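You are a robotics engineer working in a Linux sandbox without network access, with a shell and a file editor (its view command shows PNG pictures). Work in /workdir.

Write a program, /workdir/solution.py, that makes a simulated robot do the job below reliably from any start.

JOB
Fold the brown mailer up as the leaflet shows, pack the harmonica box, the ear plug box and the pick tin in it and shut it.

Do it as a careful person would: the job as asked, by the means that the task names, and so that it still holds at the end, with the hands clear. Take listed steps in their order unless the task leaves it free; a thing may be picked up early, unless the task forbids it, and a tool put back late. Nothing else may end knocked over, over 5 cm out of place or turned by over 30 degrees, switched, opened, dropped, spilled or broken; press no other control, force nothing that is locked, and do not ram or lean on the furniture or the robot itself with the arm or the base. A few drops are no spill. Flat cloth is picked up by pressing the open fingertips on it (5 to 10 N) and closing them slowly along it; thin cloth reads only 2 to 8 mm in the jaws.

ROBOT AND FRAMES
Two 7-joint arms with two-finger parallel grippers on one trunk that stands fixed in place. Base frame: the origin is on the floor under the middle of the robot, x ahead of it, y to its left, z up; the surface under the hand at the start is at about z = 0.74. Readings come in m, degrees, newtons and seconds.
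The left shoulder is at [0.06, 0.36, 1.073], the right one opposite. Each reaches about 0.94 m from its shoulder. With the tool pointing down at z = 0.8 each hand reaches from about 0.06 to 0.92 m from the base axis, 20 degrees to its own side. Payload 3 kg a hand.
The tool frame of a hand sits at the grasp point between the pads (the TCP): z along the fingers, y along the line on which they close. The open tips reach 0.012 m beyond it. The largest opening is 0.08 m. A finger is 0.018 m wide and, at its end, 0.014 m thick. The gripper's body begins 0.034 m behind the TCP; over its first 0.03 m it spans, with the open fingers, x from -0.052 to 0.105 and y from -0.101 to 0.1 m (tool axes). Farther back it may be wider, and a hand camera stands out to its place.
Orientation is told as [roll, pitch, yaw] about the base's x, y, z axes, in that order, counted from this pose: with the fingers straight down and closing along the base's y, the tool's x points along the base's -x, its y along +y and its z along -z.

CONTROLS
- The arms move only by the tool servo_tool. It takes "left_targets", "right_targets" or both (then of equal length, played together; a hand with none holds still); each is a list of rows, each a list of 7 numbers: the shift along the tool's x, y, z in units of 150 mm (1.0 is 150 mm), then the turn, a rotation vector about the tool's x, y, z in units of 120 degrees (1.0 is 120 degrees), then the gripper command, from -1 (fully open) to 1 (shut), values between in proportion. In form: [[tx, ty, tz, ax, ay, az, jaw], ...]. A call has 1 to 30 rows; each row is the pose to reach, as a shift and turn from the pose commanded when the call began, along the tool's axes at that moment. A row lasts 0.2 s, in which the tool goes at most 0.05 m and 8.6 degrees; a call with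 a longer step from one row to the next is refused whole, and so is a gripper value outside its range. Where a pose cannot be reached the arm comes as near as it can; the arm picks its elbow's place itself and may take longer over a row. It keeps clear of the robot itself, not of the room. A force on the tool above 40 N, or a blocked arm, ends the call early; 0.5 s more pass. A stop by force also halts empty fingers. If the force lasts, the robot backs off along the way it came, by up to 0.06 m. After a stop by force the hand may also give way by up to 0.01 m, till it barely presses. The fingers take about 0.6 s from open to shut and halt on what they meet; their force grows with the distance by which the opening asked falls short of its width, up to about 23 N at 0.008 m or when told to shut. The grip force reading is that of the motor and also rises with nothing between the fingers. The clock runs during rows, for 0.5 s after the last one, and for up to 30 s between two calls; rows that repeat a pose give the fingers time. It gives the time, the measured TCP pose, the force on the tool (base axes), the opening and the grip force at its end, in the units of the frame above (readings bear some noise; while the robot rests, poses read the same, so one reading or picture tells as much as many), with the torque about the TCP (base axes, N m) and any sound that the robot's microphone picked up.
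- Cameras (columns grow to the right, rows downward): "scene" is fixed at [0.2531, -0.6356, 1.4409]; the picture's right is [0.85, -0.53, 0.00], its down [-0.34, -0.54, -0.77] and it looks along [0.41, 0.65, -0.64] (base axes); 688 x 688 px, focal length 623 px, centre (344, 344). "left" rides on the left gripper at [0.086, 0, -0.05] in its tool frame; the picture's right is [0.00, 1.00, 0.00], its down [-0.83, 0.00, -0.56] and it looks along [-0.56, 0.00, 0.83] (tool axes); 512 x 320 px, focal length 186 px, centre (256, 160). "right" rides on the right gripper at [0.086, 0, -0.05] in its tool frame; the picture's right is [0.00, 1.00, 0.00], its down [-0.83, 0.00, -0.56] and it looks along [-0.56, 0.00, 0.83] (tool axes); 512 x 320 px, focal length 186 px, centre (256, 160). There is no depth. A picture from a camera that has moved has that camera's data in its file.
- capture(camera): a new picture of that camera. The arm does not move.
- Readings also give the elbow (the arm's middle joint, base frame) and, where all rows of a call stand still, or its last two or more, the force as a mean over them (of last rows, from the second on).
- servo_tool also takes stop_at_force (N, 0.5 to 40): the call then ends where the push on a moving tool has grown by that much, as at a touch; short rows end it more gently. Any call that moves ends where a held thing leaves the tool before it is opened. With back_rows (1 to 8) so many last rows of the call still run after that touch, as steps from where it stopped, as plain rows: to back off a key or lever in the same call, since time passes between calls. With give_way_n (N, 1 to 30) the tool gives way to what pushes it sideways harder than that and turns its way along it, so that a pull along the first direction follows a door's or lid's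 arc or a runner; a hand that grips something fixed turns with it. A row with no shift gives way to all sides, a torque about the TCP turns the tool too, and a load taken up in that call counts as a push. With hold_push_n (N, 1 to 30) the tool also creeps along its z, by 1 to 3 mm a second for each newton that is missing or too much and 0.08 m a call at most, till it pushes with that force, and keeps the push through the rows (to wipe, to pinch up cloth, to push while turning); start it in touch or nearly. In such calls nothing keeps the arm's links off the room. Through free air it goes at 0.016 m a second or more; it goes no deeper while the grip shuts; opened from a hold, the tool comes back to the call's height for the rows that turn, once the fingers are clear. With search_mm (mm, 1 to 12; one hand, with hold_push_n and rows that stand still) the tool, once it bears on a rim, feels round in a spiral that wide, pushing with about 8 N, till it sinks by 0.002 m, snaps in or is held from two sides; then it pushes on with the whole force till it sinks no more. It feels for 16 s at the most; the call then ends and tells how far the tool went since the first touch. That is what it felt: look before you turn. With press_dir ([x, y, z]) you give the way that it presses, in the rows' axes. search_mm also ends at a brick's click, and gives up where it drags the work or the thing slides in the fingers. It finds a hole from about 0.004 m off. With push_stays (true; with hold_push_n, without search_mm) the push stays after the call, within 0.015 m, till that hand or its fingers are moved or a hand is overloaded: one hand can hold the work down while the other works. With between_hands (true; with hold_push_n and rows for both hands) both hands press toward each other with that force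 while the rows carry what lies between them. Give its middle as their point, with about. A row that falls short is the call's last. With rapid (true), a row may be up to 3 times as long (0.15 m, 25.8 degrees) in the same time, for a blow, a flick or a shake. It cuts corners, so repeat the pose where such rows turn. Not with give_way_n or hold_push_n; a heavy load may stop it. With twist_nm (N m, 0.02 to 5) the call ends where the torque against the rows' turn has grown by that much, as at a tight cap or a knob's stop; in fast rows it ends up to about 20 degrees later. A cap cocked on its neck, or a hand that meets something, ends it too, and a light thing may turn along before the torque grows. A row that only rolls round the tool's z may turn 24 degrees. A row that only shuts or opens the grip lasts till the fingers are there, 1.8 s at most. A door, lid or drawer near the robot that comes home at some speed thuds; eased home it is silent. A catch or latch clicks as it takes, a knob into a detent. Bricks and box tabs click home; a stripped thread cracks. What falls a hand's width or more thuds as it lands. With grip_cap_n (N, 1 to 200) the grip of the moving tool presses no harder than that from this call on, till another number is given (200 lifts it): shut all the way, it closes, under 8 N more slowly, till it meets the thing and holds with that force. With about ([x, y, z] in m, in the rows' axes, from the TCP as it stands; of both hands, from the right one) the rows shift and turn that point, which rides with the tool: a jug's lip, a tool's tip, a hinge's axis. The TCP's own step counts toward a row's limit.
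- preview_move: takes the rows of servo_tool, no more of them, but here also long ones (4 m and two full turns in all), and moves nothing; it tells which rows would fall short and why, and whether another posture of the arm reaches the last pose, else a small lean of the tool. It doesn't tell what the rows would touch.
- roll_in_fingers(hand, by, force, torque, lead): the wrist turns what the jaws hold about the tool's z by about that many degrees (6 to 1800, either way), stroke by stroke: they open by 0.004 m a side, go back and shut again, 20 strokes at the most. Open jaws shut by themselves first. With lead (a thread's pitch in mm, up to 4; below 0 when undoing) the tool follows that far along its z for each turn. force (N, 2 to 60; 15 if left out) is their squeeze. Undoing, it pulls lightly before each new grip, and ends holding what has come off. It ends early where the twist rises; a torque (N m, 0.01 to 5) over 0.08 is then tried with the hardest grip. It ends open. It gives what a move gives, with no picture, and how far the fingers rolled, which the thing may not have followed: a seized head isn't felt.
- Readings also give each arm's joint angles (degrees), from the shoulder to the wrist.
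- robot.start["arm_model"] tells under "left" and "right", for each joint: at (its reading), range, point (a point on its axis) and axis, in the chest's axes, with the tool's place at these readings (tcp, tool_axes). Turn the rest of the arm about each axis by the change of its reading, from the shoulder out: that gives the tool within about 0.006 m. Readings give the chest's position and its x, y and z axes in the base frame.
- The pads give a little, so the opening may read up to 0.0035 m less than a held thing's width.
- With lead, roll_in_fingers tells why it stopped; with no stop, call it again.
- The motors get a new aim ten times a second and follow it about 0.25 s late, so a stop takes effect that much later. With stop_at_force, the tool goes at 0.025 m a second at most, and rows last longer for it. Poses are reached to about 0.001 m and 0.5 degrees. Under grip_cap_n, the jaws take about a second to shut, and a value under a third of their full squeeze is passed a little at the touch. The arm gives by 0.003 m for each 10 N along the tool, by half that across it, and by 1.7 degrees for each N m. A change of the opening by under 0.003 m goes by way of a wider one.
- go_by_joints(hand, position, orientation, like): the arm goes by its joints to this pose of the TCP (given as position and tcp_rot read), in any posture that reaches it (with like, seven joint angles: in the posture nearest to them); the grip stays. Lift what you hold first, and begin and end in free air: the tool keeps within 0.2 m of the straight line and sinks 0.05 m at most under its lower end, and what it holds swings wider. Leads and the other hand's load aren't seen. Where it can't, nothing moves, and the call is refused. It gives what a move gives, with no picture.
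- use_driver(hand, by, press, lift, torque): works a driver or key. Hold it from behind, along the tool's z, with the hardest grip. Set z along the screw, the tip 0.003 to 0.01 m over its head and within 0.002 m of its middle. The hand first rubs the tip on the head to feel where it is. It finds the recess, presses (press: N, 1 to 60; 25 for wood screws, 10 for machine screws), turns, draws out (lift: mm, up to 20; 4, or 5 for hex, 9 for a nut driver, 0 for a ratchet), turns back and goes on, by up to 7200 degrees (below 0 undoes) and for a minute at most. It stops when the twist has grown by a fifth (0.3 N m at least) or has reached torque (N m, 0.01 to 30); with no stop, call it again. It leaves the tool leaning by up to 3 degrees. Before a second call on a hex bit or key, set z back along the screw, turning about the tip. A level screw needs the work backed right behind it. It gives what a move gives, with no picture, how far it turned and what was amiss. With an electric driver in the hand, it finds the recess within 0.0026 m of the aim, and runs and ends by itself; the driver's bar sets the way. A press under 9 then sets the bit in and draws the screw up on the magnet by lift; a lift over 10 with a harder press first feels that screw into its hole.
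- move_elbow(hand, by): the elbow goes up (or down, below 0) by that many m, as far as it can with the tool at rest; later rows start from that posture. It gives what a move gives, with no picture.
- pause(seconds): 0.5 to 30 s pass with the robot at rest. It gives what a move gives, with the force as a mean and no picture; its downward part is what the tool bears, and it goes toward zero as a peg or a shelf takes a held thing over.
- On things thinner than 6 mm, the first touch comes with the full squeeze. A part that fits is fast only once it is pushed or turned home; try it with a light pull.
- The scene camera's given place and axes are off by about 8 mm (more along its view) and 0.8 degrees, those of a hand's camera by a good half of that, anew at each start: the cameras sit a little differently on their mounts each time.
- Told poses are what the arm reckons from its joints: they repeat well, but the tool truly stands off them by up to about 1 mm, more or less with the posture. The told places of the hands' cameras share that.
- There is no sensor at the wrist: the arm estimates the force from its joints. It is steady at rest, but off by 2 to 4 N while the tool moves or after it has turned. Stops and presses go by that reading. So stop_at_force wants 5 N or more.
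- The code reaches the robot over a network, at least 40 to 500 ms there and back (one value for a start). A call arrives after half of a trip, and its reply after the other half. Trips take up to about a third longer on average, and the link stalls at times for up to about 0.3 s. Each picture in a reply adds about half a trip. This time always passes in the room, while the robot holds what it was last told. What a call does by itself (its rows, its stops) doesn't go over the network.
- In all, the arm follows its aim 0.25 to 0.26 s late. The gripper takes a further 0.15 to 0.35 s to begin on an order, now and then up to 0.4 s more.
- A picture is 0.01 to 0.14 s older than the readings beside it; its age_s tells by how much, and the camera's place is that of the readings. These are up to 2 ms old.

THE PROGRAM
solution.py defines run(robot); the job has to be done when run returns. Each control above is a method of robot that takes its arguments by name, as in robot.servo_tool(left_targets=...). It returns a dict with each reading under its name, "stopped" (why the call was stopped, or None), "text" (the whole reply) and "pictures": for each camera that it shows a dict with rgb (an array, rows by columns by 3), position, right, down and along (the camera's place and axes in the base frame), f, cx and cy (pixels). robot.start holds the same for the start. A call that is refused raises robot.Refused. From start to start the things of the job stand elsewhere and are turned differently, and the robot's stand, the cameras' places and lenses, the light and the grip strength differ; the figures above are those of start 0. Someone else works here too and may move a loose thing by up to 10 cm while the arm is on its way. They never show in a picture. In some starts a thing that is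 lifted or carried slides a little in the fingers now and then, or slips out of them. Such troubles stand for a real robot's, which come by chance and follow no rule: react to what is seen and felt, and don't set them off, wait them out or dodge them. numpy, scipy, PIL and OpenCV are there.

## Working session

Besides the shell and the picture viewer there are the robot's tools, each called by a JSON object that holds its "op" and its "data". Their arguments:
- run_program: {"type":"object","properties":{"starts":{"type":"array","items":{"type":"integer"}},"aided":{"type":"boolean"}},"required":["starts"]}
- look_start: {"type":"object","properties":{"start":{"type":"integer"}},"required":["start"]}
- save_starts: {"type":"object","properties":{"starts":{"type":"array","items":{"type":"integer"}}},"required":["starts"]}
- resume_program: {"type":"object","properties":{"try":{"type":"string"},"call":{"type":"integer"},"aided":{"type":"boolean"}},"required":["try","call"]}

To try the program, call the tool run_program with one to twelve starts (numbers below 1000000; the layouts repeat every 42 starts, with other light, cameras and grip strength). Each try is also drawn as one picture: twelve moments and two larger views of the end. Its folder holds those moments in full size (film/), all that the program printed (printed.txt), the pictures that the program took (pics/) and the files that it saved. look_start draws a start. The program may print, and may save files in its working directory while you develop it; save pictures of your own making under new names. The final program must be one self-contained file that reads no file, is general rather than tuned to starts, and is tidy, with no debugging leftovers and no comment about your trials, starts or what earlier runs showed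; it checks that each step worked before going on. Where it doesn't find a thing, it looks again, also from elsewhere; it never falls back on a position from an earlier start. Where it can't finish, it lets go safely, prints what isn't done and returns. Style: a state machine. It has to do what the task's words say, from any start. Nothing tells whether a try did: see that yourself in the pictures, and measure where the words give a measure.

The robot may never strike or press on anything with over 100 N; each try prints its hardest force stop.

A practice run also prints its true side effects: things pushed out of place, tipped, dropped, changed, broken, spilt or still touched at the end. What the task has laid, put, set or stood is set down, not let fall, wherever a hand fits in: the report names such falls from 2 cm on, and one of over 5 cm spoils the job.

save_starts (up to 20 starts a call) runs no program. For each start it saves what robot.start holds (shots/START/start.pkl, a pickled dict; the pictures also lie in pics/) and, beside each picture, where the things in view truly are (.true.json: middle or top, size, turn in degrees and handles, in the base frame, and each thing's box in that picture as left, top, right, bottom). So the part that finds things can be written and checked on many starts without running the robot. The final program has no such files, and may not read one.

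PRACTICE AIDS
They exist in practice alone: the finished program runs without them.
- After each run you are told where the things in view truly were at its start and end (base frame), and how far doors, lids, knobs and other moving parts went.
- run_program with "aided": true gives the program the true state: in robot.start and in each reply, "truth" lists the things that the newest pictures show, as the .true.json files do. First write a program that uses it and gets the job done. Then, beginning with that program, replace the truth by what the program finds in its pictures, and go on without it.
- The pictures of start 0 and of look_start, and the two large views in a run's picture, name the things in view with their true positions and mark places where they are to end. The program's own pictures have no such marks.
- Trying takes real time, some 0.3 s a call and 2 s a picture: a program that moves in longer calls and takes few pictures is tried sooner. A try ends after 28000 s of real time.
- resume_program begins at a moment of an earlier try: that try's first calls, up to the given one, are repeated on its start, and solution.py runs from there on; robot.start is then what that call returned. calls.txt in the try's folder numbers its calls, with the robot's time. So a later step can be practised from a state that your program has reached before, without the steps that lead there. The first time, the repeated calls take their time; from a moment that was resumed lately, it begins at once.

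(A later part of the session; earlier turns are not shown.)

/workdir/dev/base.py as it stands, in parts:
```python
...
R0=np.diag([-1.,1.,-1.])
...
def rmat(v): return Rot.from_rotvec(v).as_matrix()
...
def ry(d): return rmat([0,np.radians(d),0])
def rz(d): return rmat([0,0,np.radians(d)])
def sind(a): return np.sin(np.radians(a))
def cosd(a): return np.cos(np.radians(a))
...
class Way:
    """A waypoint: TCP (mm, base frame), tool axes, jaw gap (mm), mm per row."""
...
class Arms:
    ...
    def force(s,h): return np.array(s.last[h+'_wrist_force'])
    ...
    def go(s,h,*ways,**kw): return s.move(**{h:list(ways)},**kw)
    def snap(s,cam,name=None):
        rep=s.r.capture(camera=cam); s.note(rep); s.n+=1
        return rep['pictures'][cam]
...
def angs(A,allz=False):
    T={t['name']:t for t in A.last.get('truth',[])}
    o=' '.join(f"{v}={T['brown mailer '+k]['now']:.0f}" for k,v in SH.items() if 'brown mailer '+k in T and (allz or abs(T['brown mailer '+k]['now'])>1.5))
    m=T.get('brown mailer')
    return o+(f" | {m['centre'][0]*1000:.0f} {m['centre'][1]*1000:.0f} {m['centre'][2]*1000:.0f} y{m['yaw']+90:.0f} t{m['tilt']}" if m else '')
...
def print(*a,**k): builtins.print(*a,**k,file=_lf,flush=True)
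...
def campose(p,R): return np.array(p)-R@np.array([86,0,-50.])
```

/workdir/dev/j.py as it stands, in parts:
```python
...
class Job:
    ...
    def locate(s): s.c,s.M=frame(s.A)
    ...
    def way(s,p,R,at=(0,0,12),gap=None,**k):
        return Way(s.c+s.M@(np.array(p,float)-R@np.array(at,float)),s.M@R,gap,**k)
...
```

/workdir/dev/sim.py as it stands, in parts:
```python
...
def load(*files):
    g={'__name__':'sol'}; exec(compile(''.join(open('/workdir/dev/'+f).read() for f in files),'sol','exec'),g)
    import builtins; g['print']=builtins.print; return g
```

```bash
cd /workdir && cat dev/e9.py dev/e10.py dev/e11.py dev/last.sh dev/ls.py dev/tools.py
```

```text
class Job(Job):
    def pinch(s,h,H,az,L,yaw,top=40,cap=6,depth=4.5,t0=-2.2,hov=.6):
        A=s.A; u=np.array([cosd(az),sind(az),0]); ax=np.cross(u,[0,0,1]); Rv=rz(yaw)@R0; sg=np.sign(Rv[:,1]@u)
        R=lambda t:rmat(ax*np.radians(t))@Rv
        P=np.array([*H,0])+u*(L-93.5)
        W=lambda z,t,g,d=0,**k:s.way(P+u*(d-2)+[0,0,z],R(t),at=(0,-sg*(g/2+13.5),12),**k)
        A.go(h,W(60,t0,80,8,gap=80),W(11,t0,80,8,v=25),free=True)
        A.go(h,W(6,t0,80,8,v=3),W(3.5+hov,t0,80,8,v=1),W(3.5+hov,t0,80,v=2),W(3.5-depth,t0,80,v=1.2))
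        A.go(h,Way(gap=0,rows=1),grip_cap_n=cap)
        g=A.last[h+'_grip_width']*1000
        A.go(h,*[W(3.5-depth-np.interp(t,[t0,2],[0,1.5]),t,g,(80-g)/2) for t in (.5,*np.arange(4,top+1,3))])
        g2=A.last[h+'_grip_width']*1000; print(f' g {g:.1f} {g2:.1f}',angs(A))
        A.go(h,Way(gap=min(80,g2+6),rows=2),grip_cap_n=200)
        A.go(h,W(10,top,g,8,v=4),W(25,max(0,top-10),g,15,gap=80,v=8),W(50,0,80,15,v=20),free=True); s.locate()
        return g2>62
    def front(s,h='left',y=0,top=128):
        A=s.A; Rv=rz(-90)@R0; sg=np.sign(-Rv[0,1])
        def G(a,r,d,g,**k): return s.way((-49-r*cosd(a)-1.5*sind(a),y,1.5+r*sind(a)-1.5*cosd(a)),ry(d-90)@Rv,at=(0,sg*g/2,12),gap=g,**k)
        L=lambda x,z,**k:s.way((x,y,z),ry(-35)@Rv,at=(0,sg*53.5,12),gap=80,**k)
        A.go(h,L(-145,40),L(-145,5,v=15),free=True)
        A.go(h,L(-140,1.5,v=3),L(-126,1.5,v=3)); log(A,'under',h[0])
        A.go(h,*[G(a,r,d,g,v=6) for a,r,d,g in ((15,62,55,74),(25,58,55,60),(35,54,55,45),(45,52,55,30),(52,50,55,15),(55,50,55,3))],Way(gap=0,rows=3)); log(A,'grip',h[0])
        for a in (90,top,58,80):
            a0=s.ang('FW'); A.go(h,*[Way(w.p,w.R) for w in [G(b,50,b,3) for b in np.linspace(a0,a,8)]]); log(A,f'fw{a}',h[0])
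        A.go(h,Way(gap=50,rows=3)); s.up(h,60); log(A,'rel',h[0]); s.locate()
    def squeeze(s):
        A=s.A
        def both(*pts,**kw): return A.move(**{h:[s.way((0,sd*y,z),side(sd,l,-1),at=(-8.7,0,12),gap=26,v=v) for y,z,l,v in pts] for h,sd in(('left',1),('right',-1))},**kw)
        both((252,100,0,40),(252,8,0,25),free=True)
        both((252,3,0,3),(252,.7,0,1),(238.3,.7,0,2)); log(A,'touch')
        both((237.5,4,0,2),(236.5,15,0,4),(233,30,0,5)); log(A,'lift')
        arc=lambda a:(88.2+147*cosd(a),147*sind(a)-a/10,a/4,12)
        both(*[arc(a) for a in (20,30,40,50)]); log(A,'50')
        both(*[arc(a) for a in (60,70,80,88)]); log(A,'88')
        both((91,102,35,10)); log(A,'slide')
        both(*[(88.2-27*sind(b)+1.5*cosd(b),74.6+27*cosd(b)+1.5*sind(b),35,4) for b in (15,30,45,60)]); log(A,'b60')
        both(*[(88.2-30*sind(b)+1.5*cosd(b),74.6+30*cosd(b)+1.5*sind(b),35,4) for b in (75,90,100)]); log(A,'b100')
        both((65,100,35,10),(110,130,35,15),(200,170,20,25)); log(A,'rel')
    def roll(s,sd,x=0):
        A=s.A; h='left' if sd>0 else 'right'
        def pt(a,b,r):
            d=lambda t:np.array([cosd(t),sind(t)])
            return np.array([88.2,1.5])+73.1*d(a)+6.8*d(a+min(b,90))+r*d(a+b)-1.5*d(a+b+90)
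        def L(q,lean,dz=0,**k): return s.way((x,sd*q[0],q[1]),rx(-sd*lean)@R0,at=(0,-sd*53,12-dz),gap=80,**k)
        A.go(h,L((175,160),0),L((175,105),0,v=25),free=True)
        A.go(h,*[L(pt(a,b,50),0,v=8) for a,b in ((45,50),(60,55),(75,60),(88,65),(90,80))]); log(A,'up',h[0])
        def G(y,z,g,**k): return s.way((x,sd*y,z),R0,at=(0,sd*g/2,12),gap=g,**k)
        A.go(h,*[L(pt(90,b,52),0,v=6) for b in (95,105,115)]); log(A,'over',h[0])
        A.go(h,*[G(y,z,g,rows=2) for y,z,g in ((112,52,66),(102,50,56),(92,48,46),(90,44,42),(90,40,38),(90,37,32))]); log(A,'down',h[0])
        for g in (26,20,16,13,10): A.go(h,G(89.7,37,g,rows=2)); log(A,f'g{g}',h[0])
        A.go(h,Way(gap=0,rows=2)); log(A,'pinch',h[0])
        A.go(h,Way(gap=30,rows=3)); log(A,'open',h[0]); s.up(h); log(A,'up',h[0])
def run(robot,shot=None):
    J=Job(robot); A=J.A
    if shot: A.shot=shot
    Rd=ry(30)@R0
    def look(): A.go('left',Way(campose(J.c+J.M@[-60,0,260],Rd),Rd),free=True); A.snap('left'); print(angs(A,True))
    A.go('right',Way([450,-250,1050],R0,0)); look(); J.locate()
    if shot:
        J.squeeze(); J.locate(); A.go('right',J.way((60,-60,200),side(-1,20,-1))); J.hold('right',85,-50,side(-1,20,-1),50); J.roll(1); return
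    if not shot:
      for kw in (dict(),dict(cap=4),dict(cap=9),dict(t0=-1.7),dict(t0=-2.7),dict(depth=3)):
        print(kw,end=''); J.pinch('left',(-49,25),180,74,-90,top=10,**kw)
    for i in range(4):
        if J.pinch('left',(-49,25),180,74,-90): break
    J.front(y=25); A.go('left',J.way((0,200,180),R0))
    J.hold("right",0,-145,side(-1,22,-1),55); J.ear(1,-1); J.locate(); J.up('right')
    J.hold("left",0,145,side(1,22,-1),55); J.ear(-1,-1); J.locate(); J.up('left')
    look(); J.squeeze(); J.locate()
    A.go('right',J.way((60,-60,200),side(-1,20,-1))); J.hold('right',85,-50,side(-1,20,-1),50)
    J.roll(1); A.snap('scene')
class Job(Job):
    def pinch(s,h,H,az,L,yaw,top=40,cap=6,depth=4.5,t0=-2.2,hov=.6):
        A=s.A; u=np.array([cosd(az),sind(az),0]); ax=np.cross(u,[0,0,1]); Rv=rz(yaw)@R0; sg=np.sign(Rv[:,1]@u)
        R=lambda t:rmat(ax*np.radians(t))@Rv
        P=np.array([*H,0])+u*(L-93.5)
        W=lambda z,t,g,d=0,**k:s.way(P+u*(d-2)+[0,0,z],R(t),at=(0,-sg*(g/2+13.5),12),**k)
        A.go(h,W(60,t0,80,8,gap=80),W(11,t0,80,8,v=25),free=True)
        A.go(h,W(6,t0,80,8,v=3),W(3.5+hov,t0,80,8,v=1),W(3.5+hov,t0,80,v=2),W(3.5-depth,t0,80,v=1.2))
        A.go(h,Way(gap=0,rows=1),grip_cap_n=cap)
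        g=A.last[h+'_grip_width']*1000
        A.go(h,*[W(3.5-depth-np.interp(t,[t0,2],[0,1.5]),t,g,(80-g)/2) for t in (.5,*np.arange(4,top+1,3))])
        g2=A.last[h+'_grip_width']*1000; print(f' g {g:.1f} {g2:.1f}',angs(A))
        A.go(h,Way(gap=min(80,g2+6),rows=2),grip_cap_n=200)
        A.go(h,W(10,top,g,8,v=4),W(25,max(0,top-10),g,15,gap=80,v=8),W(50,0,80,15,v=20),free=True); s.locate()
        return g2>62
    def front(s,h='left',y=0,top=128):
        A=s.A; Rv=rz(-90)@R0; sg=np.sign(-Rv[0,1])
        def G(a,r,d,g,**k): return s.way((-49-r*cosd(a)-1.5*sind(a),y,1.5+r*sind(a)-1.5*cosd(a)),ry(d-90)@Rv,at=(0,sg*g/2,12),gap=g,**k)
        L=lambda x,z,**k:s.way((x,y,z),ry(-30)@Rv,at=(0,sg*53.5,12),gap=80,**k)
        A.go(h,L(-145,40),L(-145,5,v=15),free=True)
        A.go(h,L(-140,1.5,v=3),L(-126,1.5,v=3)); log(A,'under',h[0])
        A.go(h,*[G(a,r,d,g,v=6) for a,r,d,g in ((15,62,60,74),(25,58,60,60),(35,54,60,48),(45,52,60,34),(54,50,60,17),(60,50,60,3))],Way(gap=0,rows=3)); log(A,'grip',h[0])
        for a in (90,top,60,80):
            a0=s.ang('FW'); A.go(h,*[Way(w.p,w.R) for w in [G(b,50,b,3) for b in np.linspace(a0,a,8)]]); log(A,f'fw{a}',h[0])
        A.go(h,Way(A.p[h]+[0,0,5]),Way(A.p[h]+[540-s.c[0],20,5],v=15),Way(A.p[h]+[540-s.c[0],20,0],v=2))
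        A.go(h,Way(gap=50,rows=3)); s.up(h,60); log(A,'rel',h[0]); s.locate()
def run(robot,shot=None):
    J=Job(robot); A=J.A
    if shot: A.shot=shot
    Rd=ry(30)@R0
    def look(): A.go('left',Way(campose(J.c+J.M@[-60,80,170],Rd),Rd),free=True); A.snap('left'); print(angs(A,True))
    A.go('right',Way([450,-250,1050],R0,0)); look(); J.locate()
    for kw in (dict(),dict(cap=4),dict(cap=9),dict(t0=-1.7),dict(t0=-2.7),dict(depth=3)):
        print(kw,end=''); J.pinch('left',(-49,25),180,74,-90,top=10,**kw)
    for i in range(4):
        J.pinch('left',(-49,25),180,74,-90)
        if J.ang('FW')>10: break
    J.front(y=25); A.go('left',J.way((0,200,180),R0))
    J.hold("right",0,-145,side(-1,22,-1),55); J.ear(1,-1); J.locate(); J.up('right',20)
    for i in range(4):
        J.pinch('left',(22,168.1),90,71.2,0)
        if J.ang('LI')+J.ang('LT')>7: break
    J.hold("right",0,-145,side(-1,22,-1),55); J.locate()
    J.roll(1); A.snap('scene'); A.snap('left')
def run(robot,shot=None):
    J=Job(robot); A=J.A; s=J; h='left'
    Rd=ry(30)@R0
    A.move(right=[Way([450,-250,1050],R0,80)],left=[Way(campose(J.c+J.M@[-30,0,200],Rd),Rd)],free=True)
    A.snap('left'); J.locate(); c0=J.c.copy()
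    def st(tag):
        p,R=A.meas(h); g=A.last[h+'_grip_width']*1000; q=[s.M.T@(p+R@[0,k*g/2,12]-c0) for k in(1,-1)]; q.sort(key=lambda v:v[0])
        print(tag,f'g={g:.1f} Fg={A.last[h+"_grasp_force"]} out[{f1(q[0][::2])}] in[{f1(q[1][::2])}] dx={frame(A)[0][0]-c0[0]:.1f} FW={J.ang("FW")} F[{f0(A.force(h))}]')
    u=np.array([-1.,0,0]); ax=np.cross(u,[0,0,1]); Rv=rz(-90)@R0; sg=np.sign(Rv[:,1]@u)
    R=lambda t:rmat(ax*np.radians(t))@Rv
    P=np.array([-49,35,0])+u*(74-93.5); t0=-2.2
    W=lambda z,t,g,d=0,**k:s.way(P+u*(d-2)+[0,0,z],R(t),at=(0,-sg*(g/2+13.5),12),**k)
    A.go(h,W(60,t0,80,8,gap=80),W(11,t0,80,8,v=25),free=True)
    A.go(h,W(6,t0,80,8,v=3),W(4.1,t0,80,8,v=1)); st('hover')
    A.go(h,W(4.1,t0,80,v=2)); st('pushed')
    A.go(h,W(-1,t0,80,v=1.2)); st('down'); A.snap('left')
    A.go(h,Way(gap=0,rows=1),grip_cap_n=6); st('shut'); A.snap('left')
    g=A.last[h+'_grip_width']*1000
    for t in (-1.5,-1,-.5,0,.5,1,1.5,2,3,4):
        A.go(h,W(-1-np.interp(t,[t0,2],[0,1.5]),t,g,(80-g)/2)); st(t)
        if t in(0,1,2,4): A.snap('left')
    A.go(h,Way(gap=80),grip_cap_n=200); J.up(h,30)
cd /workdir; cat $(ls -dv runs/* | tail -1)/log.txt | cut -c1-200 | tail -n ${1:-60}
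import sys,os; sys.path.insert(0,'/workdir/dev'); os.chdir('/workdir/tmp')
from sim import *
f=sys.argv[1].split(','); kw=eval('dict(%s)'%sys.argv[2]); tags=sys.argv[3].split(',') if len(sys.argv)>3 else []
g=load('base.py',*f); S=Sim(**kw)
try: g['run'](S,lambda t:S.shot(t) if t in tags else None)
finally:
    if S.frames: S.save()
import pickle,json,glob,numpy as np,cv2
from PIL import Image
def proj(pic,P):
    d=np.asarray(P,float)-pic['position']; z=d@pic['along']
    return np.stack([pic['cx']+pic['f']*(d@pic['right'])/z,pic['cy']+pic['f']*(d@pic['down'])/z],-1),z
def ortho(pic,c,a,xr,yr,res,z=0.743):
    xs=np.arange(xr[1],xr[0],-res); ys=np.arange(yr[1],yr[0],-res)
    X,Y=np.meshgrid(xs,ys,indexing='ij')
    P=np.stack([c[0]+np.cos(a)*X-np.sin(a)*Y,c[1]+np.sin(a)*X+np.cos(a)*Y,0*X+z],-1)
    uv,d=proj(pic,P); uv[d<0]=-9
    return cv2.remap(pic['rgb'],(uv[...,0]-.5).astype('f4'),(uv[...,1]-.5).astype('f4'),cv2.INTER_CUBIC)
def truth(s):
    T={}
    for f in glob.glob(f'/workdir/shots/{s}/pics/*.true.json'):
        for t in json.load(open(f))['things']: T[t['name']]=t
    return T
def start(s): return pickle.load(open(f'/workdir/shots/{s}/start.pkl','rb'))
def loadpic(path):
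    p={k:(np.array(v) if isinstance(v,list) else v) for k,v in json.load(open(path[:-4]+'.json')).items()}
    p['rgb']=np.array(Image.open(path).convert('RGB')); return p
def sheet(ims,cols,path='/workdir/v/a.png',labels=None):
    h=max(i.shape[0] for i in ims); w=max(i.shape[1] for i in ims)
    rows=-(-len(ims)//cols); out=np.zeros((rows*h,cols*w,3),'u1')
    for k,i in enumerate(ims):
        i=np.ascontiguousarray(i).copy()
        if labels: cv2.putText(i,str(labels[k]),(3,14),0,0.5,(0,0,0),3); cv2.putText(i,str(labels[k]),(3,14),0,0.5,(255,255,0),1)
        out[k//cols*h:k//cols*h+i.shape[0],k%cols*w:k%cols*w+i.shape[1]]=i
    Image.fromarray(out).save(path)
def recs(run):
    out=[]
    with open(run+'/rec.pkl','rb') as f:
        while True:
            try: out.append(pickle.load(f))
            except EOFError: return out
def lastrun(k=-1): return sorted(glob.glob('/workdir/runs/*'),key=lambda s:int(s.split('/')[-1].split('_')[0]))[k]
```

```bash
cd /workdir && cat dev/sim.py
```

```text
"""My own rough stand-in for the robot, for planning motions."""
import numpy as np, mujoco, cv2, sys, pickle
from scipy.spatial.transform import Rotation as Rot
from scipy.spatial import ConvexHull
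sys.path.insert(0,'/workdir/dev')
import tools
R0=np.diag([-1.,1.,-1.])
def rmat(v): return Rot.from_rotvec(v).as_matrix()
def rvec(R): return Rot.from_matrix(R).as_rotvec()
def rect(x0,x1,y0,y1): return [(x0,y0),(x1,y0),(x1,y1),(x0,y1)]
# name: parent, pivot, axis, crease length, outline
PAN={'base':(None,(0,0),None,0,rect(-49,49,-88.2,88.2)),
 'FW':('base',(-49,0),(0,1,0),170,rect(-123,-49,-86,86)),
 'BW':('base',(49,0),(0,-1,0),170,rect(49,122.1,-86,86)),
 'LID':('BW',(122.1,0),(0,-1,0),154,rect(122.1,216.6,-78,78)),
 'TF':('LID',(216.6,0),(0,-1,0),144,[(216.6,-72),(257,-72),(275,-65),(282,-47),(282,47),(275,65),(257,72),(216.6,72)])}
for n,s in(('L',1),('R',-1)):
    m=lambda P,sx=1:[(sx*x,s*y) for x,y in P]
    ear=[(52.5,84.8),(119.5,84.8),(119,104),(104,129),(56,129),(52.5,125)]
    PAN[n+'FE']=('FW',(-86,s*84.8),(s,0,0),67,m(ear,-1))
    PAN[n+'BE']=('BW',(86,s*84.8),(s,0,0),67,m(ear))
    PAN[n+'O']=('base',(0,s*88.2),(s,0,0),100,m(rect(-50.5,50.5,88.2,161.3)))
    PAN[n+'T']=(n+'O',(0,s*161.3),(s,0,0),101,m(rect(-46,46,161.3,168.1)))
    PAN[n+'I']=(n+'T',(0,s*168.1),(s,0,0),92,m([(-46,168.1),(46,168.1),(43,239.3),(-43,239.3)]))
    PAN[n+'W']=('LID',(168,s*77.2),(s,0,0),84,m([(126,77.2),(209,77.2),(186,140.5),(165,140.5),(146,121),(133,100)]))
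LONG={'FW':'front wall','BW':'back wall','LID':'lid','TF':'tuck flap'}
for n,w in(('L','left'),('R','right')):
    LONG.update({n+'FE':w+' front ear',n+'BE':w+' back ear',n+'O':w+' outer wall',n+'T':w+' wall top',n+'I':w+' inner wall',n+'W':w+' lid wing'})
def slab(P,t=1.5): return np.array([(x,y,z) for x,y in P for z in(-t,t)],float)
def stack(L): return np.array([(sx*x,y,z) for z,x,y0,y1 in L for sx in(-1,1) for y in(y0,y1)],float)
def cyl(r,z0,z1,n=12): return np.array([(r*np.cos(a),r*np.sin(a),z) for a in np.arange(n)*2*np.pi/n for z in(z0,z1)])
def box(c,h,R=np.eye(3)): return np.array([(a,b,d) for a in(-1,1) for b in(-1,1) for d in(-1,1)])*h@R.T+c
Rs=rmat([0,np.radians(55),0])
HAND={'body':stack([(-34,17,-92,92),(-40,21,-101,100),(-85,26,-103,100),(-104,31,-96,70)]),'l7':cyl(44,-108,-290),
 'pilot':stack([(-108,22,-88,0),(-140,22,-88,0)]),
 'cam':box([86,0,-50],[14,14,14],Rs),'stalk':box([52,0,-74],[5,5,35],Rs)}
FING={'tip':stack([(12,8.7,0,13.5),(-6,8.8,0,14.5)]),'root':stack([(-6,8.8,8,14.5),(-27,10.5,17,26),(-36,10.5,17,26)])}
ITEMS={'harmonica box':(106,32,22,.08,(40,70,170)),'ear plug box':(68,48,18,.03,(40,150,70)),'pick tin':(61,37,17,.03,(200,40,40))}
class Refused(Exception): pass
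def fk(mod,q):
    R=np.eye(3); t=np.zeros(3); P=[];Ax=[]
    for p,a,d in zip(mod['point'],mod['axis'],np.radians(np.array(q)-mod['at'])):
        p=np.array(p);a=np.array(a); P.append(R@p+t); Ax.append(R@a)
        r=rmat(a*d); t=t+R@(p-r@p); R=R@r
    o=np.array([0,0,1.073])
    return R@mod['tcp']+t+o,R@np.array(mod['tool_axes']).T,np.array(P)+o,np.array(Ax)
def ik(mod,q,p,R):
    rg=np.array(mod['range']); q=np.array(q,float); mid=rg.mean(1); hw=(rg[:,1]-rg[:,0])/2
    for it in range(40):
        t,Rc,P,Ax=fk(mod,q); e=np.r_[p-t,0.3*rvec(R@Rc.T)]
        if it>1 and np.abs(e).max()<3e-4: break
        J=np.vstack([np.cross(Ax,t-P).T,0.3*Ax.T]); Ji=J.T@np.linalg.inv(J@J.T+1e-4*np.eye(6))
        u=(q-mid)/hw; g=-(0.02*u*[0,0,1,0,.5,0,0]+0.08*u**7) if it<3 else 0*u
        q=np.clip(q+np.clip(np.degrees(Ji@e+(np.eye(7)-Ji@J)@g),-12,12),rg[:,0],rg[:,1])
    return q,np.linalg.norm(e)
class Sim:
    Refused=Refused
    def __init__(s,start=1,pose=None,mu_f=0.6,mu_c=0.5,mu_t=0.55,kk=1.0,angles=None,lock=(),items=True):
        T=tools.truth(start); st=tools.start(start); s.mod=st['arm_model']; s.kk=kk
        s.meshes={}; s.col={}
        def geom(name,V,col,cls,mass=None):
            s.meshes[name]=V/1000; s.col[name]=col
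            return f'<geom name="{name}" type="mesh" mesh="{name}" class="{cls}"'+(f' mass="{mass}"' if mass else '')+'/>'
        def body(n):
            par,pv,ax,L,P=PAN[n]; V=slab(P)-[*pv,0]
            g=geom(n,V,(190,145,95),'card',max(ConvexHull(P).volume*0.5e-6,5e-4))+''.join(body(k) for k in PAN if PAN[k][0]==n)
            if par is None: return g
            d=(np.array(pv)-PAN[par][1])/1000
            return f'<body name="{n}" pos="{d[0]} {d[1]} 0"><joint name="{n}" axis="{ax[0]} {ax[1]} {ax[2]}" range="-60 {138 if n in ("FW","BW") else 152}" damping="{L*3e-5}" armature="2e-5" frictionloss="{L*1e-5}"/>{g}</body>'
        if pose is None: pose=(*T['brown mailer']['centre'][:2],T['brown mailer']['yaw']+90)
        sh=np.array(T.get('folded blue baby shirt',{'centre':[.545,-.295,.77]})['centre']); s.off=off=sh-[.545,-.295,.77]
        x=f'<body name="base" pos="{pose[0]} {pose[1]} 0.7415" euler="0 0 {pose[2]}"><freejoint name="base"/>{body("base")}</body>'
        s.boxes={}
        def sbox(n,c,h,col,cls='table',e=''):
            s.boxes[n]=np.array(h); s.col[n]=col
            return f'<geom name="{n}" type="box" pos="{c[0]} {c[1]} {c[2]}" size="{h[0]} {h[1]} {h[2]}" class="{cls}" {e}/>'
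        x+='<geom name="table" type="plane" pos="0 0 0.74" size="2 2 .1" class="table"/>'
        x+=sbox('tabletop',off+[.655,-.3,.72],[.3,.73,.0195],(225,195,130),e='contype="0" conaffinity="0"')
        x+=sbox('shirts',off+[.55,-.295,.76],[.093,.083,.02],(70,120,170))+sbox('leaflet',off+[.775,-.225,.873],[.004,.21,.15],(230,230,230),e='euler="0 28 0"')
        x+=sbox('roomwall',off+[1.0,0,1.2],[.02,1,.46],None)
        for n,(a,b,c,m,col) in ITEMS.items():
            if items and n in T:
                t=T[n]; x+=f'<body name="{n}" pos="{t["centre"][0]} {t["centre"][1]} {0.74+c/2000}" euler="0 0 {t["yaw"]}"><freejoint name="{n}"/>'+sbox(n,[0,0,0],np.array([a,b,c])/2000,col,'card',f'mass="{m}"')+'</body>'
        eq=''
        for h in('left','right'):
            H=h[0]; p=st[h+'_position']
            x+=f'<body name="{h}" pos="{p[0]} {p[1]} {p[2]}" quat="0 0 1 0" gravcomp="1"><freejoint name="{h}"/><inertial pos="0 0 0" mass="3" diaginertia=".03 .03 .03"/>'
            for k,V in HAND.items(): x+=geom(H+'.'+k,V,(50,50,50) if k in('cam','stalk') else (225,225,240) if h=='left' else (240,225,225),'hand')
            for sg,f in((1,'p'),(-1,'m')):
                x+=f'<body name="{H}{f}" gravcomp="1"><joint name="{H}{f}" type="slide" axis="0 {sg} 0" range="0 0.0402" damping="60" armature="0.3"/>'+''.join(geom(f'{H}.{k}{f}',V*[1,sg,1],(60,60,60) if k=='tip' else (170,170,170),'finger',.01) for k,V in FING.items())+'</body>'
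            x+='</body>'; eq+=f'<joint joint1="{H}p" joint2="{H}m" solref="0.004 1"/>'
            x+=f'<body name="{H}w" mocap="true" pos="0 {2 if H=="l" else -2} 2">'+geom(H+'.wrist',cyl(50,-55,55),(200,200,200),'arm'+H)+'</body>'
            x+=f'<body name="{H}f" mocap="true" pos="1 {2 if H=="l" else -2} 2">'+geom(H+'.fore',cyl(55,0,390),(200,200,200),'arm'+H)+'</body>'
        ex=''.join(f'<exclude body1="{a}" body2="{b}"/>' for h in('left','right') for a,b in((h[0]+'p',h[0]+'m'),(h,h[0]+'w'),(h,h[0]+'f')))
        xml=f'''<mujoco><option timestep="0.002" integrator="implicitfast" cone="elliptic" impratio="5" noslip_iterations="0"/>
<default><geom solref="0.005 1" solimp="0.97 0.995 0.001"/><default class="card"><geom friction="{mu_c}"/></default><default class="table"><geom friction="{mu_t}" priority="1"/></default>
<default class="hand"><geom friction="0.6" priority="2"/></default><default class="arml"><geom friction="0.6"/></default><default class="armr"><geom friction="0.6"/></default><default class="finger"><geom friction="{mu_f}" priority="2"/></default></default>
<asset>{''.join(f'<mesh name="{n}" vertex="{" ".join("%.5f"%v for v in V.ravel())}"/>' for n,V in s.meshes.items())}</asset>
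<worldbody>{x}</worldbody><contact>{ex}</contact><equality>{eq}{''.join(f'<connect name="{n}lock" body1="{n}I" body2="base" anchor="0 {sg*.073} 0" active="false" solref="0.02 1"/>' for n,sg in(("L",1),("R",-1)))}</equality></mujoco>'''
        s.m=m=mujoco.MjModel.from_xml_string(xml); s.d=d=mujoco.MjData(m)
        for n,sg in(('L',1),('R',-1)): m.eq_data[m.eq(n+'lock').id,3:6]=[0,sg*.0814,0]
        s.names=[n for n in PAN if n!='base']; s.jid=[m.joint(n).id for n in s.names]; s.qa=m.jnt_qposadr[s.jid]; s.L=np.array([PAN[n][3] for n in s.names]); s.mx=np.zeros(16); s.rest=np.zeros(16)
        for n,v in (angles or {}).items():
            i=s.names.index(n); v=v if isinstance(v,tuple) else (v,v/.6+14); d.qpos[s.qa[i]]=np.radians(v[0]); s.mx[i]=v[1]; s.rest[i]=.59*max(0,v[1]-14)
        for n in lock: d.eq_active[m.eq(n+'lock').id]=1
        s.cmd={h:[np.array(st[h+'_position']),R0.copy(),0.08] for h in('left','right')}; s.q={h:np.array(s.mod[h]['at']) for h in s.cmd}; s.cap={h:23 for h in s.cmd}
        s.F={h:np.zeros(3) for h in s.cmd}; s.con={}; s.sound=[]; s.frames=[]
        s.hid={h:(m.body(h).id,m.jnt_dofadr[m.joint(h).id],m.jnt_qposadr[m.joint(h[0]+'p').id],m.jnt_dofadr[m.joint(h[0]+'p').id]) for h in s.cmd}
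        for h,(b,v,_,_) in s.hid.items(): m.dof_damping[v:v+3]=250; m.dof_damping[v+3:v+6]=2
        s.gn=[m.geom(i).name for i in range(m.ngeom)]
        mujoco.mj_forward(m,d); s.play({},0.3); s.con={}; s.start=s.reply(); s.start['arm_model']=s.mod
    def play(s,tg,dur):
        m,d=s.m,s.d; n=max(1,int(round(dur/0.004))); a={h:[c[0].copy(),c[1].copy(),c[2]] for h,c in s.cmd.items()}
        qs={}; dq=np.zeros(3); f6=np.zeros(6)
        for h in s.cmd:
            t=tg.get(h,a[h]); q0=np.roll(Rot.from_matrix(a[h][1]).as_quat(),1); q1=np.roll(Rot.from_matrix(t[1]).as_quat(),1)
            qs[h]=(a[h][0],t[0]-a[h][0],q0,q1*np.sign(q0@q1)-q0,t[2]); s.cmd[h]=list(t)
            if h in tg or d.time==0:
                s.q[h],e=ik(s.mod[h],s.q[h],t[0],t[1])
                if e>2e-3: s.con[(h,'UNREACH')]=max(s.con.get((h,'UNREACH'),0),e*1000)
                _,_,P,Ax=fk(s.mod[h],s.q[h])
                for k,z in(('w',Ax[5]),('f',P[3]-P[5])):
                    i=m.body(h[0]+k).mocapid[0]; d.mocap_pos[i]=P[5]; mujoco.mju_quatZ2Vec(d.mocap_quat[i],z/np.linalg.norm(z))
        for i in range(n):
            u=(i+1)/n
            for h,(p0,dp,q0,dqq,g) in qs.items():
                b,v,fq,fv=s.hid[h]; R=d.xmat[b].reshape(3,3); e=p0+dp*u-d.xpos[b]; z=R[:,2]
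                F=6600*e-3300*z*(z@e); s.F[h]=-F+250*d.qvel[v:v+3]; q=q0+dqq*u; mujoco.mju_normalize4(q); mujoco.mju_subQuat(dq,q,d.xquat[b])
                d.qfrc_applied[v:v+3]=F; d.qfrc_applied[v+3:v+6]=34*dq
                d.qfrc_applied[fv:fv+2]=min(23,max(-s.cap[h],2900*((g if g>1e-4 else -.008)-d.qpos[fq]-d.qpos[fq+1])))
                m.dof_damping[fv:fv+2]=max(60,abs(d.qfrc_applied[fv])/0.067)
            if i%5==0:
                th=np.degrees(d.qpos[s.qa]); s.mx=np.maximum(s.mx,th)
                rg=14+.41*np.maximum(0,s.mx-14); s.rest=np.clip(s.rest,th-rg,th+rg); m.qpos_spring[s.qa]=np.radians(s.rest); m.jnt_stiffness[s.jid]=s.kk*s.L/170*np.interp(s.mx,[14,64,90,150],[.13,.104,.094,.085])/np.radians(rg)
                for k,sg in(('L',1),('R',-1)):
                    e=m.eq(k+'lock').id
                    if not d.eq_active[e]:
                        B=d.body(k+'I'); Z=d.body('base'); tip=(B.xpos+B.xmat.reshape(3,3)[:,1]*sg*.073-Z.xpos)@Z.xmat.reshape(3,3)
                        if abs(tip[1]*sg-.0814)<.0012 and tip[2]<.0015: d.eq_active[e]=1; s.sound.append('click')
                tot={}
                for j in range(d.ncon):
                    g1,g2=d.contact.geom[j]; k=tuple(sorted((s.gn[g1],s.gn[g2])))
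                    if 'table' in k and '.' not in k[0]: continue
                    mujoco.mj_contactForce(m,d,j,f6); tot[k]=tot.get(k,0)+f6[0]
                for k,f in tot.items(): s.con[k]=max(s.con.get(k,0),f)
            mujoco.mj_step(m,d,2)
    def reply(s,stopped=None):
        d=s.d; r={'stopped':stopped,'text':'t: 0'+('\n'+stopped if stopped else '')+''.join('\nsound: '+x for x in s.sound),'t':d.time,'pictures':{}}
        if s.sound: r['sound']='a click'
        s.sound=[]
        for h,(b,v,fq,fv) in s.hid.items():
            r[h+'_position']=d.xpos[b].round(4).tolist(); r[h+'_tcp_rot']=Rot.from_matrix(d.xmat[b].reshape(3,3)@R0).as_euler('xyz',degrees=True).round(2).tolist()
            r[h+'_wrist_force']=s.F[h].round(1).tolist(); r[h+'_grip_width']=d.qpos[fq]+d.qpos[fq+1]; r[h+'_joint angles']=s.q[h].round(1).tolist(); r[h+'_grasp_force']=max(0,-d.qfrc_applied[fv])
        R=d.body('base').xmat.reshape(3,3)
        T=[{'name':'brown mailer','centre':d.body('base').xpos.tolist(),'yaw':np.degrees(np.arctan2(R[1,0],R[0,0]))-90,'tilt':int(round(np.degrees(np.arccos(min(1,R[2,2])))))}]
        T+=[{'name':'brown mailer '+LONG[n],'now':float(np.degrees(d.qpos[a]))} for n,a in zip(s.names,s.qa)]
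        for n in ITEMS:
            if n in s.boxes:
                R=d.body(n).xmat.reshape(3,3); T.append({'name':n,'centre':d.body(n).xpos.tolist(),'yaw':np.degrees(np.arctan2(R[1,0],R[0,0])),'tilt':int(round(np.degrees(np.arccos(min(1,R[2,2])))))})
        r['truth']=T; r['contacts']=' '.join(f'{a}~{b}:{f:.0f}' for (a,b),f in s.con.items() if f>(.3 if '.' in a+b else 2)); s.con={}
        return r
    def servo_tool(s,left_targets=None,right_targets=None,stop_at_force=None,grip_cap_n=None):
        P={h:np.array(x) for h,x in(('left',left_targets),('right',right_targets)) if x}; a={h:list(s.cmd[h]) for h in P}; F0=dict(s.F); stop=None
        if grip_cap_n:
            for h in P: s.cap[h]=min(23,grip_cap_n)
        for i in range(len(next(iter(P.values())))):
            tg={h:[a[h][0]+a[h][1]@x[i,:3]*.15,a[h][1]@rmat(np.radians(x[i,3:6]*120)),(1-x[i,6])*.04] for h,x in P.items()}
            mv=max(np.linalg.norm(tg[h][0]-s.cmd[h][0])+np.linalg.norm(rvec(tg[h][1].T@s.cmd[h][1])) for h in P); dg=max(abs(tg[h][2]-s.cmd[h][2]) for h in P)
            s.play(tg,max(0.2,dg/.08*.7) if mv<1e-6 else 0.2)
            for h in s.cmd:
                if np.linalg.norm(s.F[h])>40 or (stop_at_force and h in P and np.linalg.norm(s.F[h]-F0[h])>stop_at_force): stop=f'stopped in row {i+1} ({h} hand): force; commanded pose'
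            if stop:
                for h in P: b=s.hid[h][0]; s.cmd[h][:2]=s.d.xpos[b].copy(),s.d.xmat[b].reshape(3,3).copy()
                break
        s.play({},0.3); return s.reply(stop)
    def pause(s,seconds): s.play({},min(seconds,1)); return s.reply()
    def capture(s,camera): r=s.reply(); r['pictures']={camera:None}; return r
    def polys(s,skip=('fore',)):
        if not hasattr(s,'faces'):
            s.faces={n:(V,faces(V)) for n,V in {**s.meshes,**{n:box([0,0,0],h) for n,h in s.boxes.items()}}.items()}
        out=[]
        for n,(V,F) in s.faces.items():
            if s.col[n] is None or n[2:] in skip: continue
            o=s.d.geom(n) if n in s.boxes else s.d.body(int(s.m.geom(n).bodyid[0])); Wd=V@o.xmat.reshape(3,3).T+o.xpos
            out+=[(Wd[f],s.col[n]) for f in F]
        return out
    def shot(s,label,views=((180,15),(90,10),(215,45)),span=.42,size=330,at=(0,0,.1)):
        B=s.d.body('base'); R=B.xmat.reshape(3,3); a=np.degrees(np.arctan2(R[1,0],R[0,0])); P=s.polys()
        for k,(az,el) in enumerate(views): s.frames.append((render(P,B.xpos+R@at,az+a,el,span,size),label if k==0 else ''))
    def save(s,cols=6,path='/workdir/v/a.png'): tools.sheet([f for f,_ in s.frames],cols,path,[l for _,l in s.frames])
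def faces(V):
    H=ConvexHull(V); out=[]; seen=[]
    for e in H.equations:
        if any(np.abs(e-q).max()<1e-5 for q in seen): continue
        seen.append(e); i=np.where(np.abs(V@e[:3]+e[3])<1e-7)[0]; c=V[i]-V[i].mean(0); u=c[0]; w=np.cross(e[:3],u)
        out.append(i[np.argsort(np.arctan2(c@w,c@u))])
    return out
def render(polys,at,az,el,span,size):
    az,el=np.radians([az,el]); e=np.array([np.cos(az)*np.cos(el),np.sin(az)*np.cos(el),np.sin(el)]); r=np.array([-np.sin(az),np.cos(az),0]); C=np.array([r,np.cross(r,e),-e])
    im=np.full((size,size,3),255,'u1'); zb=np.full((size,size),1e9); Y,X=np.mgrid[:size,:size]
    for P,col in polys:
        Q=(P-at)@C.T*size/span+[size/2,size/2,0]; n=np.cross(Q-Q.mean(0),np.roll(Q,-1,0)-Q.mean(0)).sum(0); n/=np.linalg.norm(n)+1e-12
        if n[2]>-1e-3: continue
        mk=np.zeros((size,size),'u1'); q=np.round(Q[:,:2]).astype('i4'); cv2.fillConvexPoly(mk,q,1); cv2.polylines(mk,[q],True,2); y,x=np.nonzero(mk)
        z=np.clip(Q[0,2]-(n[0]*(x-Q[0,0])+n[1]*(y-Q[0,1]))/n[2],Q[:,2].min(),Q[:,2].max()); ok=z<zb[y,x]; y,x=y[ok],x[ok]; zb[y,x]=z[ok]
        im[y,x]=np.outer(np.where(mk[y,x]==2,.45,1),np.array(col)*(.7+.3*abs(n@[.3,.5,.81])))
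    return im
def load(*files):
    g={'__name__':'sol'}; exec(compile(''.join(open('/workdir/dev/'+f).read() for f in files),'sol','exec'),g)
    import builtins; g['print']=builtins.print; return g
```

View /workdir/start0/pics/000_scene.png

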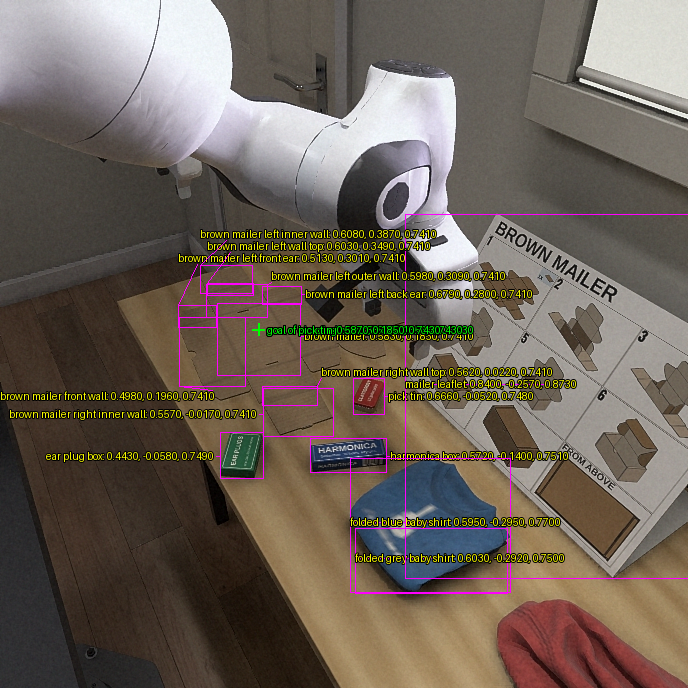

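```bash
cd /workdir && dev/last.sh 30; cat runs/018_start7/log.txt | cut -c1-150 | head -20; python3 - <<'E'
import json
for t in json.load(open('/workdir/shots/7/pics/000_left.true.json'))['things'][:6]: print(t)
E
```

```text
hover g=80.0 Fg=0.0 out[-128.9 1.0] in[-49.0 4.2] dx=0.1 FW=-0.0 F[-1 -5 5]
pushed g=80.0 Fg=0.1 out[-120.9 0.8] in[-40.9 4.0] dx=1.5 FW=-0.0 F[-1 -5 4]
down g=80.0 Fg=0.1 out[-121.0 0.6] in[-41.0 3.0] dx=1.5 FW=0.0 F[-3 -3 14]
shut g=77.2 Fg=5.0 out[-120.7 0.7] in[-43.5 3.1] dx=1.5 FW=0.1 F[-6 -3 15]
-1.5 g=76.0 Fg=5.9 out[-119.0 0.7] in[-43.0 2.9] dx=3.6 FW=0.1 F[-3 -4 14]
-1 g=75.6 Fg=5.5 out[-118.8 0.6] in[-43.2 2.8] dx=3.6 FW=0.1 F[-3 -4 14]
-0.5 g=75.6 Fg=5.8 out[-118.7 1.3] in[-43.1 2.9] dx=3.6 FW=0.6 F[-2 -6 12]
0 g=75.6 Fg=5.3 out[-118.6 1.9] in[-43.0 2.9] dx=3.6 FW=1.1 F[-3 -3 14]
0.5 g=75.6 Fg=5.6 out[-118.7 2.5] in[-43.1 2.9] dx=3.6 FW=1.6 F[-2 -4 12]
1 g=75.6 Fg=5.3 out[-118.3 3.5] in[-42.7 2.9] dx=3.6 FW=2.3 F[-4 -4 14]
1.5 g=75.6 Fg=4.6 out[-118.3 3.7] in[-42.7 2.9] dx=3.6 FW=2.5 F[-4 -5 15]
2 g=75.6 Fg=5.3 out[-118.1 4.0] in[-42.5 3.0] dx=3.7 FW=2.7 F[-4 -4 14]
3 g=75.2 Fg=3.8 out[-117.6 6.2] in[-42.5 3.0] dx=4.4 FW=4.4 F[-2 -4 12]
4 g=74.8 Fg=6.8 out[-117.0 7.2] in[-42.3 3.3] dx=4.9 FW=5.0 F[-1 -4 12]
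FW=-0 BW=-0 LID=-0 LFE=-0 LBE=0 RFE=-0 LO=-0 LT=0 LI=0 RO=-0 LW=0 | 610 136 741 y-1 t0
{} g 78.8 69.6  | 613 136 741 y0 t0
{'cap': 4} g 76.4 64.4  | 615 135 741 y0 t0
{'cap': 9}NOTE 19 ['stopped in row 4 (left hand): the force on the tool passed its limit at 40 N (the readings']
 g 67.6 65.6  | 626 134 741 y-1 t0
{'t0': -1.7} g 79.2 60.4  | 626 134 741 y-1 t0
{'t0': -2.7} g 79.6 61.2  | 628 133 741 y0 t0
{'depth': 3} g 71.2 59.2  | 634 132 742 y0 t0
 g 78.8 36.4  | 633 132 742 y0 t0
 g 79.2 37.6  | 631 131 742 y0 t0
 g 78.4 40.4  | 629 131 742 y0 t0
 g 78.8 39.6  | 626 131 742 y0 t0
65 under t=176 L e[-0.8 0.1 -0.2] F[-1 -5 5] w80 ::  | 626 131 742 y0 t0 
66 grip t=179 L e[-0.2 -0.4 -0.1] F[-0 -4 5] w0 ::  | 626 131 742 y0 t0 
NOTE 67 ['stopped in row 4 (left hand): the force on the tool passed its limit at 40 N (the readings']
67 fw90 t=180 L e[0.0 0.0 0.0] F[0 -5 5] w0 ::  | 626 131 742 y0 t0 
NOTE 68 ['stopped in row 2 (left hand): the force on the tool passed its limit at 48 N (the readings']
68 fw128 t=182 L e[0.0 0.0 0.0] F[3 -3 2] w0 ::  | 626 131 742 y0 t0 
NOTE 69 ['stopped in row 2 (left hand): the force on the tool passed its limit at 50 N (the readings']
69 fw60 t=182 L e[0.0 0.0 0.0] F[2 -5 6] w0 ::  | 626 131 742 y0 t0 
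{'name': 'brown mailer', 'centre': [0.61, 0.136, 0.741], 'size': [0.176, 0.098, 0.003], 'yaw': -91.0, 'tilt': 0, 'foot_top_z': [0.74, 0.743], 'box': [162, 107, 251, 150]}
{'name': 'harmonica box', 'centre': [0.559, -0.185, 0.751], 'size': [0.106, 0.032, 0.022], 'yaw': -11.0, 'tilt': 0, 'foot_top_z': [0.74, 0.762], 'box': [12, 77, 64, 136]}
{'name': 'brown mailer inside', 'top': [0.614, 0.136, 0.743], 'size': [0.132, 0.071], 'yaw': -91.0}
{'name': 'ear plug box', 'centre': [0.47, -0.102, 0.749], 'size': [0.068, 0.048, 0.018], 'yaw': 80.0, 'tilt': 0, 'foot_top_z': [0.74, 0.758], 'box': [23, 36, 87, 76]}
{'name': 'pick tin', 'centre': [0.672, -0.17, 0.748], 'size': [0.061, 0.037, 0.017], 'yaw': -82.0, 'tilt': 0, 'foot_top_z': [0.74, 0.757], 'box': [61, 147, 98, 166]}
{'name': 'brown mailer left front ear', 'centre': [0.527, 0.243, 0.741], 'handles': [[0.531, 0.258, 0.741]], 'moves': 'turns', 'axis': [1.0, -0.01, 0.0], 'pivot': [0.525, 0.222, 0.741], 'now': -0.0, 'shut_open': [90.0, 0.0], 'box': [248, 68, 273, 106]}
```

```bash
cd /workdir && cat > dev/e12.py <<'E'
class Job(Job):
    def pinch(s,h,H,az,L,yaw,top=40,cap=6,depth=5,t0=-2.0,hov=.6,push=2,dt=.2):
        A=s.A; u=np.array([cosd(az),sind(az),0]); ax=np.cross(u,[0,0,1]); Rv=rz(yaw)@R0; sg=np.sign(Rv[:,1]@u)
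        R=lambda t:rmat(ax*np.radians(t))@Rv
        P=np.array([*H,0])+u*(L-93.5); c0=s.c.copy()
        W=lambda z,t,g,d=0,**k:s.way(P+u*(d-push)+[0,0,z],R(t),at=(0,-sg*(g/2+13.5),12),**k)
        A.go(h,W(40,t0,80,8,gap=80),W(11,t0,80,8,v=25),free=True)
        A.go(h,W(6,t0,80,8,v=3),W(3.5+hov,t0,80,8,v=1),W(3.5+hov,t0,80,v=2),W(3.5-depth,t0,80,v=1.2))
        A.go(h,Way(gap=0,rows=1),grip_cap_n=cap)
        g=A.last[h+'_grip_width']*1000
        A.go(h,*[W(3.5-depth-np.interp(t,[t0,2],[0,1.5]),t,g,(80-g)/2) for t in np.arange(t0,1.5,dt)])
        g1=A.last[h+'_grip_width']*1000
        A.go(h,*[W(3.5-depth-1.5,t,g,(80-g)/2) for t in (2,3,4,*np.arange(6,top+1,2))])
        g2=A.last[h+'_grip_width']*1000; print(f' g {g:.1f} {g1:.1f} {g2:.1f} Fz {A.force(h)[2]:.0f}',angs(A))
        A.go(h,Way(gap=min(80,g2+6),rows=2),grip_cap_n=200)
        A.go(h,W(10,top,g,8,v=4),W(25,max(0,top-10),g,15,gap=80,v=8),W(40,0,80,15,v=20),free=True); s.locate()
        return g2>62
def run(robot,shot=None):
    J=Job(robot); A=J.A
    if shot: A.shot=shot
    Rd=ry(30)@R0
    def look(): A.go('left',Way(campose(J.c+J.M@[-30,0,260],Rd),Rd),free=True); A.snap('left')
    A.go('right',Way([450,-250,1050],R0,0)); look(); J.locate()
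    for kw in (dict(),dict(),dict(cap=4),dict(cap=8,depth=7),dict(t0=-1.4),dict(t0=-1),dict(t0=-2.6),dict(push=-3),dict(push=-3,t0=-1.4),dict(dt=.4)):
        print(kw,end=''); J.pinch('left',(-49,35),180,73.5,-90,top=8,**kw)
    for kw in (dict(),dict(),dict(cap=4),dict(cap=8,depth=7),dict(t0=-1.4),dict(t0=-1),dict(t0=-2.6),dict(push=-3),dict(push=-3,t0=-1.4),dict(dt=.4)):
        print(kw,end=''); J.pinch('left',(22,168.1),90,71.2,0,top=8,**kw)
E
cat dev/base.py dev/j.py dev/e12.py > solution.py
```

```text
(no output)
```

{"op": "run_program", "data": {"starts": [7], "aided": true}}

```text
start 7: the program ran to its end; ended at 404 s after 143 calls; force stops 1, the hardest at 40 N; side effects: none; picture: runs/020_start7/film.png
truly, at the start (base frame, m): brown mailer middle [0.61, 0.136, 0.741], turned -91.0 degrees; harmonica box middle [0.559, -0.185, 0.751], turned -11.0 degrees; brown mailer inside top [0.614, 0.136, 0.743], turned -91.0 degrees; ear plug box middle [0.47, -0.102, 0.749], turned 80.0 degrees; pick tin middle [0.672, -0.17, 0.748], turned -82.0 degrees; brown mailer left front ear middle [0.527, 0.243, 0.741], turned to -0.0 degrees (shut 90.0, open 0.0); folded blue baby shirt middle [0.595, -0.345, 0.77], turned -89.0 degrees; brown mailer left outer wall middle [0.612, 0.261, 0.741], turned to -0.0 degrees (shut 90.0, open 0.0); brown mailer front wall middle [0.525, 0.137, 0.741], turned to -0.0 degrees (shut 90.0, open 0.0); brown mailer left wall top middle [0.612, 0.301, 0.741], turned to 0.0 degrees (shut 90.0, open 0.0); folded grey baby shirt middle [0.603, -0.342, 0.75], turned -91.0 degrees; mailer leaflet middle [0.825, -0.285, 0.873], turned -89.0 degrees; brown mailer left inner wall middle [0.612, 0.34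, 0.741], turned to 0.0 degrees (shut 90.0, open 0.0); brown mailer left back ear middle [0.695, 0.242, 0.741], turned to 0.0 degrees (shut 90.0, open 0.0); brown mailer back wall middle [0.696, 0.135, 0.741], turned to -0.0 degrees (shut 90.0, open 0.0); brown mailer right inner wall middle [0.609, -0.068, 0.741], turned to 0.0 degrees (shut 90.0, open 0.0)
truly, at the end (base frame, m): brown mailer middle [0.623, 0.086, 0.742], turned -94.0 degrees; harmonica box middle [0.559, -0.185, 0.751], turned -11.0 degrees; brown mailer inside top [0.627, 0.085, 0.743], turned -94.0 degrees; ear plug box middle [0.47, -0.102, 0.749], turned 80.0 degrees; pick tin middle [0.673, -0.174, 0.748], turned -80.0 degrees; brown mailer left inner wall middle [0.637, 0.289, 0.742], turned to 0.6 degrees (shut 90.0, open 0.0); brown mailer left wall top middle [0.635, 0.25, 0.742], turned to 0.4 degrees (shut 90.0, open 0.0); brown mailer left outer wall middle [0.632, 0.21, 0.742], turned to -0.0 degrees (shut 90.0, open 0.0); brown mailer left back ear middle [0.714, 0.186, 0.742], turned to 0.2 degrees (shut 90.0, open 0.0); brown mailer left front ear middle [0.547, 0.198, 0.742], turned to 0.2 degrees (shut 90.0, open 0.0); brown mailer left lid wing middle [0.798, 0.177, 0.742], turned to 0.0 degrees (shut 90.0, open 0.0); brown mailer back wall middle [0.709, 0.08, 0.741], turned to 0.0 degrees (shut 90.0, open 0.0); brown mailer front wall middle [0.538, 0.091, 0.742], turned to 0.3 degrees (shut 90.0, open 0.0); brown mailer lid middle [0.792, 0.074, 0.742], turned to 0.0 degrees (shut 90.0, open 0.0); brown mailer tuck flap middle [0.872, 0.068, 0.742], turned to 0.0 degrees (shut 90.0, open 0.0); folded blue baby shirt middle [0.595, -0.345, 0.77], turned -89.0 degrees
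truly, parts that move: brown mailer left front ear turns from 90 (shut) to 0 (open) degrees: -0 at the start, -0 to 0.2 on the way, 0.2 at the end; brown mailer left outer wall turns from 90 (shut) to 0 (open) degrees: -0 at the start, -0.1 to 0.1 on the way, -0 at the end; brown mailer front wall turns from 90 (shut) to 0 (open) degrees: -0 at the start, -0 to 9.8 on the way, 0.3 at the end; brown mailer left wall top turns from 90 (shut) to 0 (open) degrees: 0 at the start, 0 to 5.5 on the way, 0.4 at the end; brown mailer left inner wall turns from 90 (shut) to 0 (open) degrees: 0 at the start, -0.2 to 5.6 on the way, 0.6 at the end; brown mailer left back ear turns from 90 (shut) to 0 (open) degrees: 0 at the start, 0 to 0.2 on the way, 0.2 at the end; brown mailer back wall turns from 90 (shut) to 0 (open) degrees: -0 at the start, -0 to -0 on the way, 0 at the end; brown mailer right inner wall turns from 90 (shut) to 0 (open) degrees: 0 at the start, 0 to 0 on the way, 0 at the end
```

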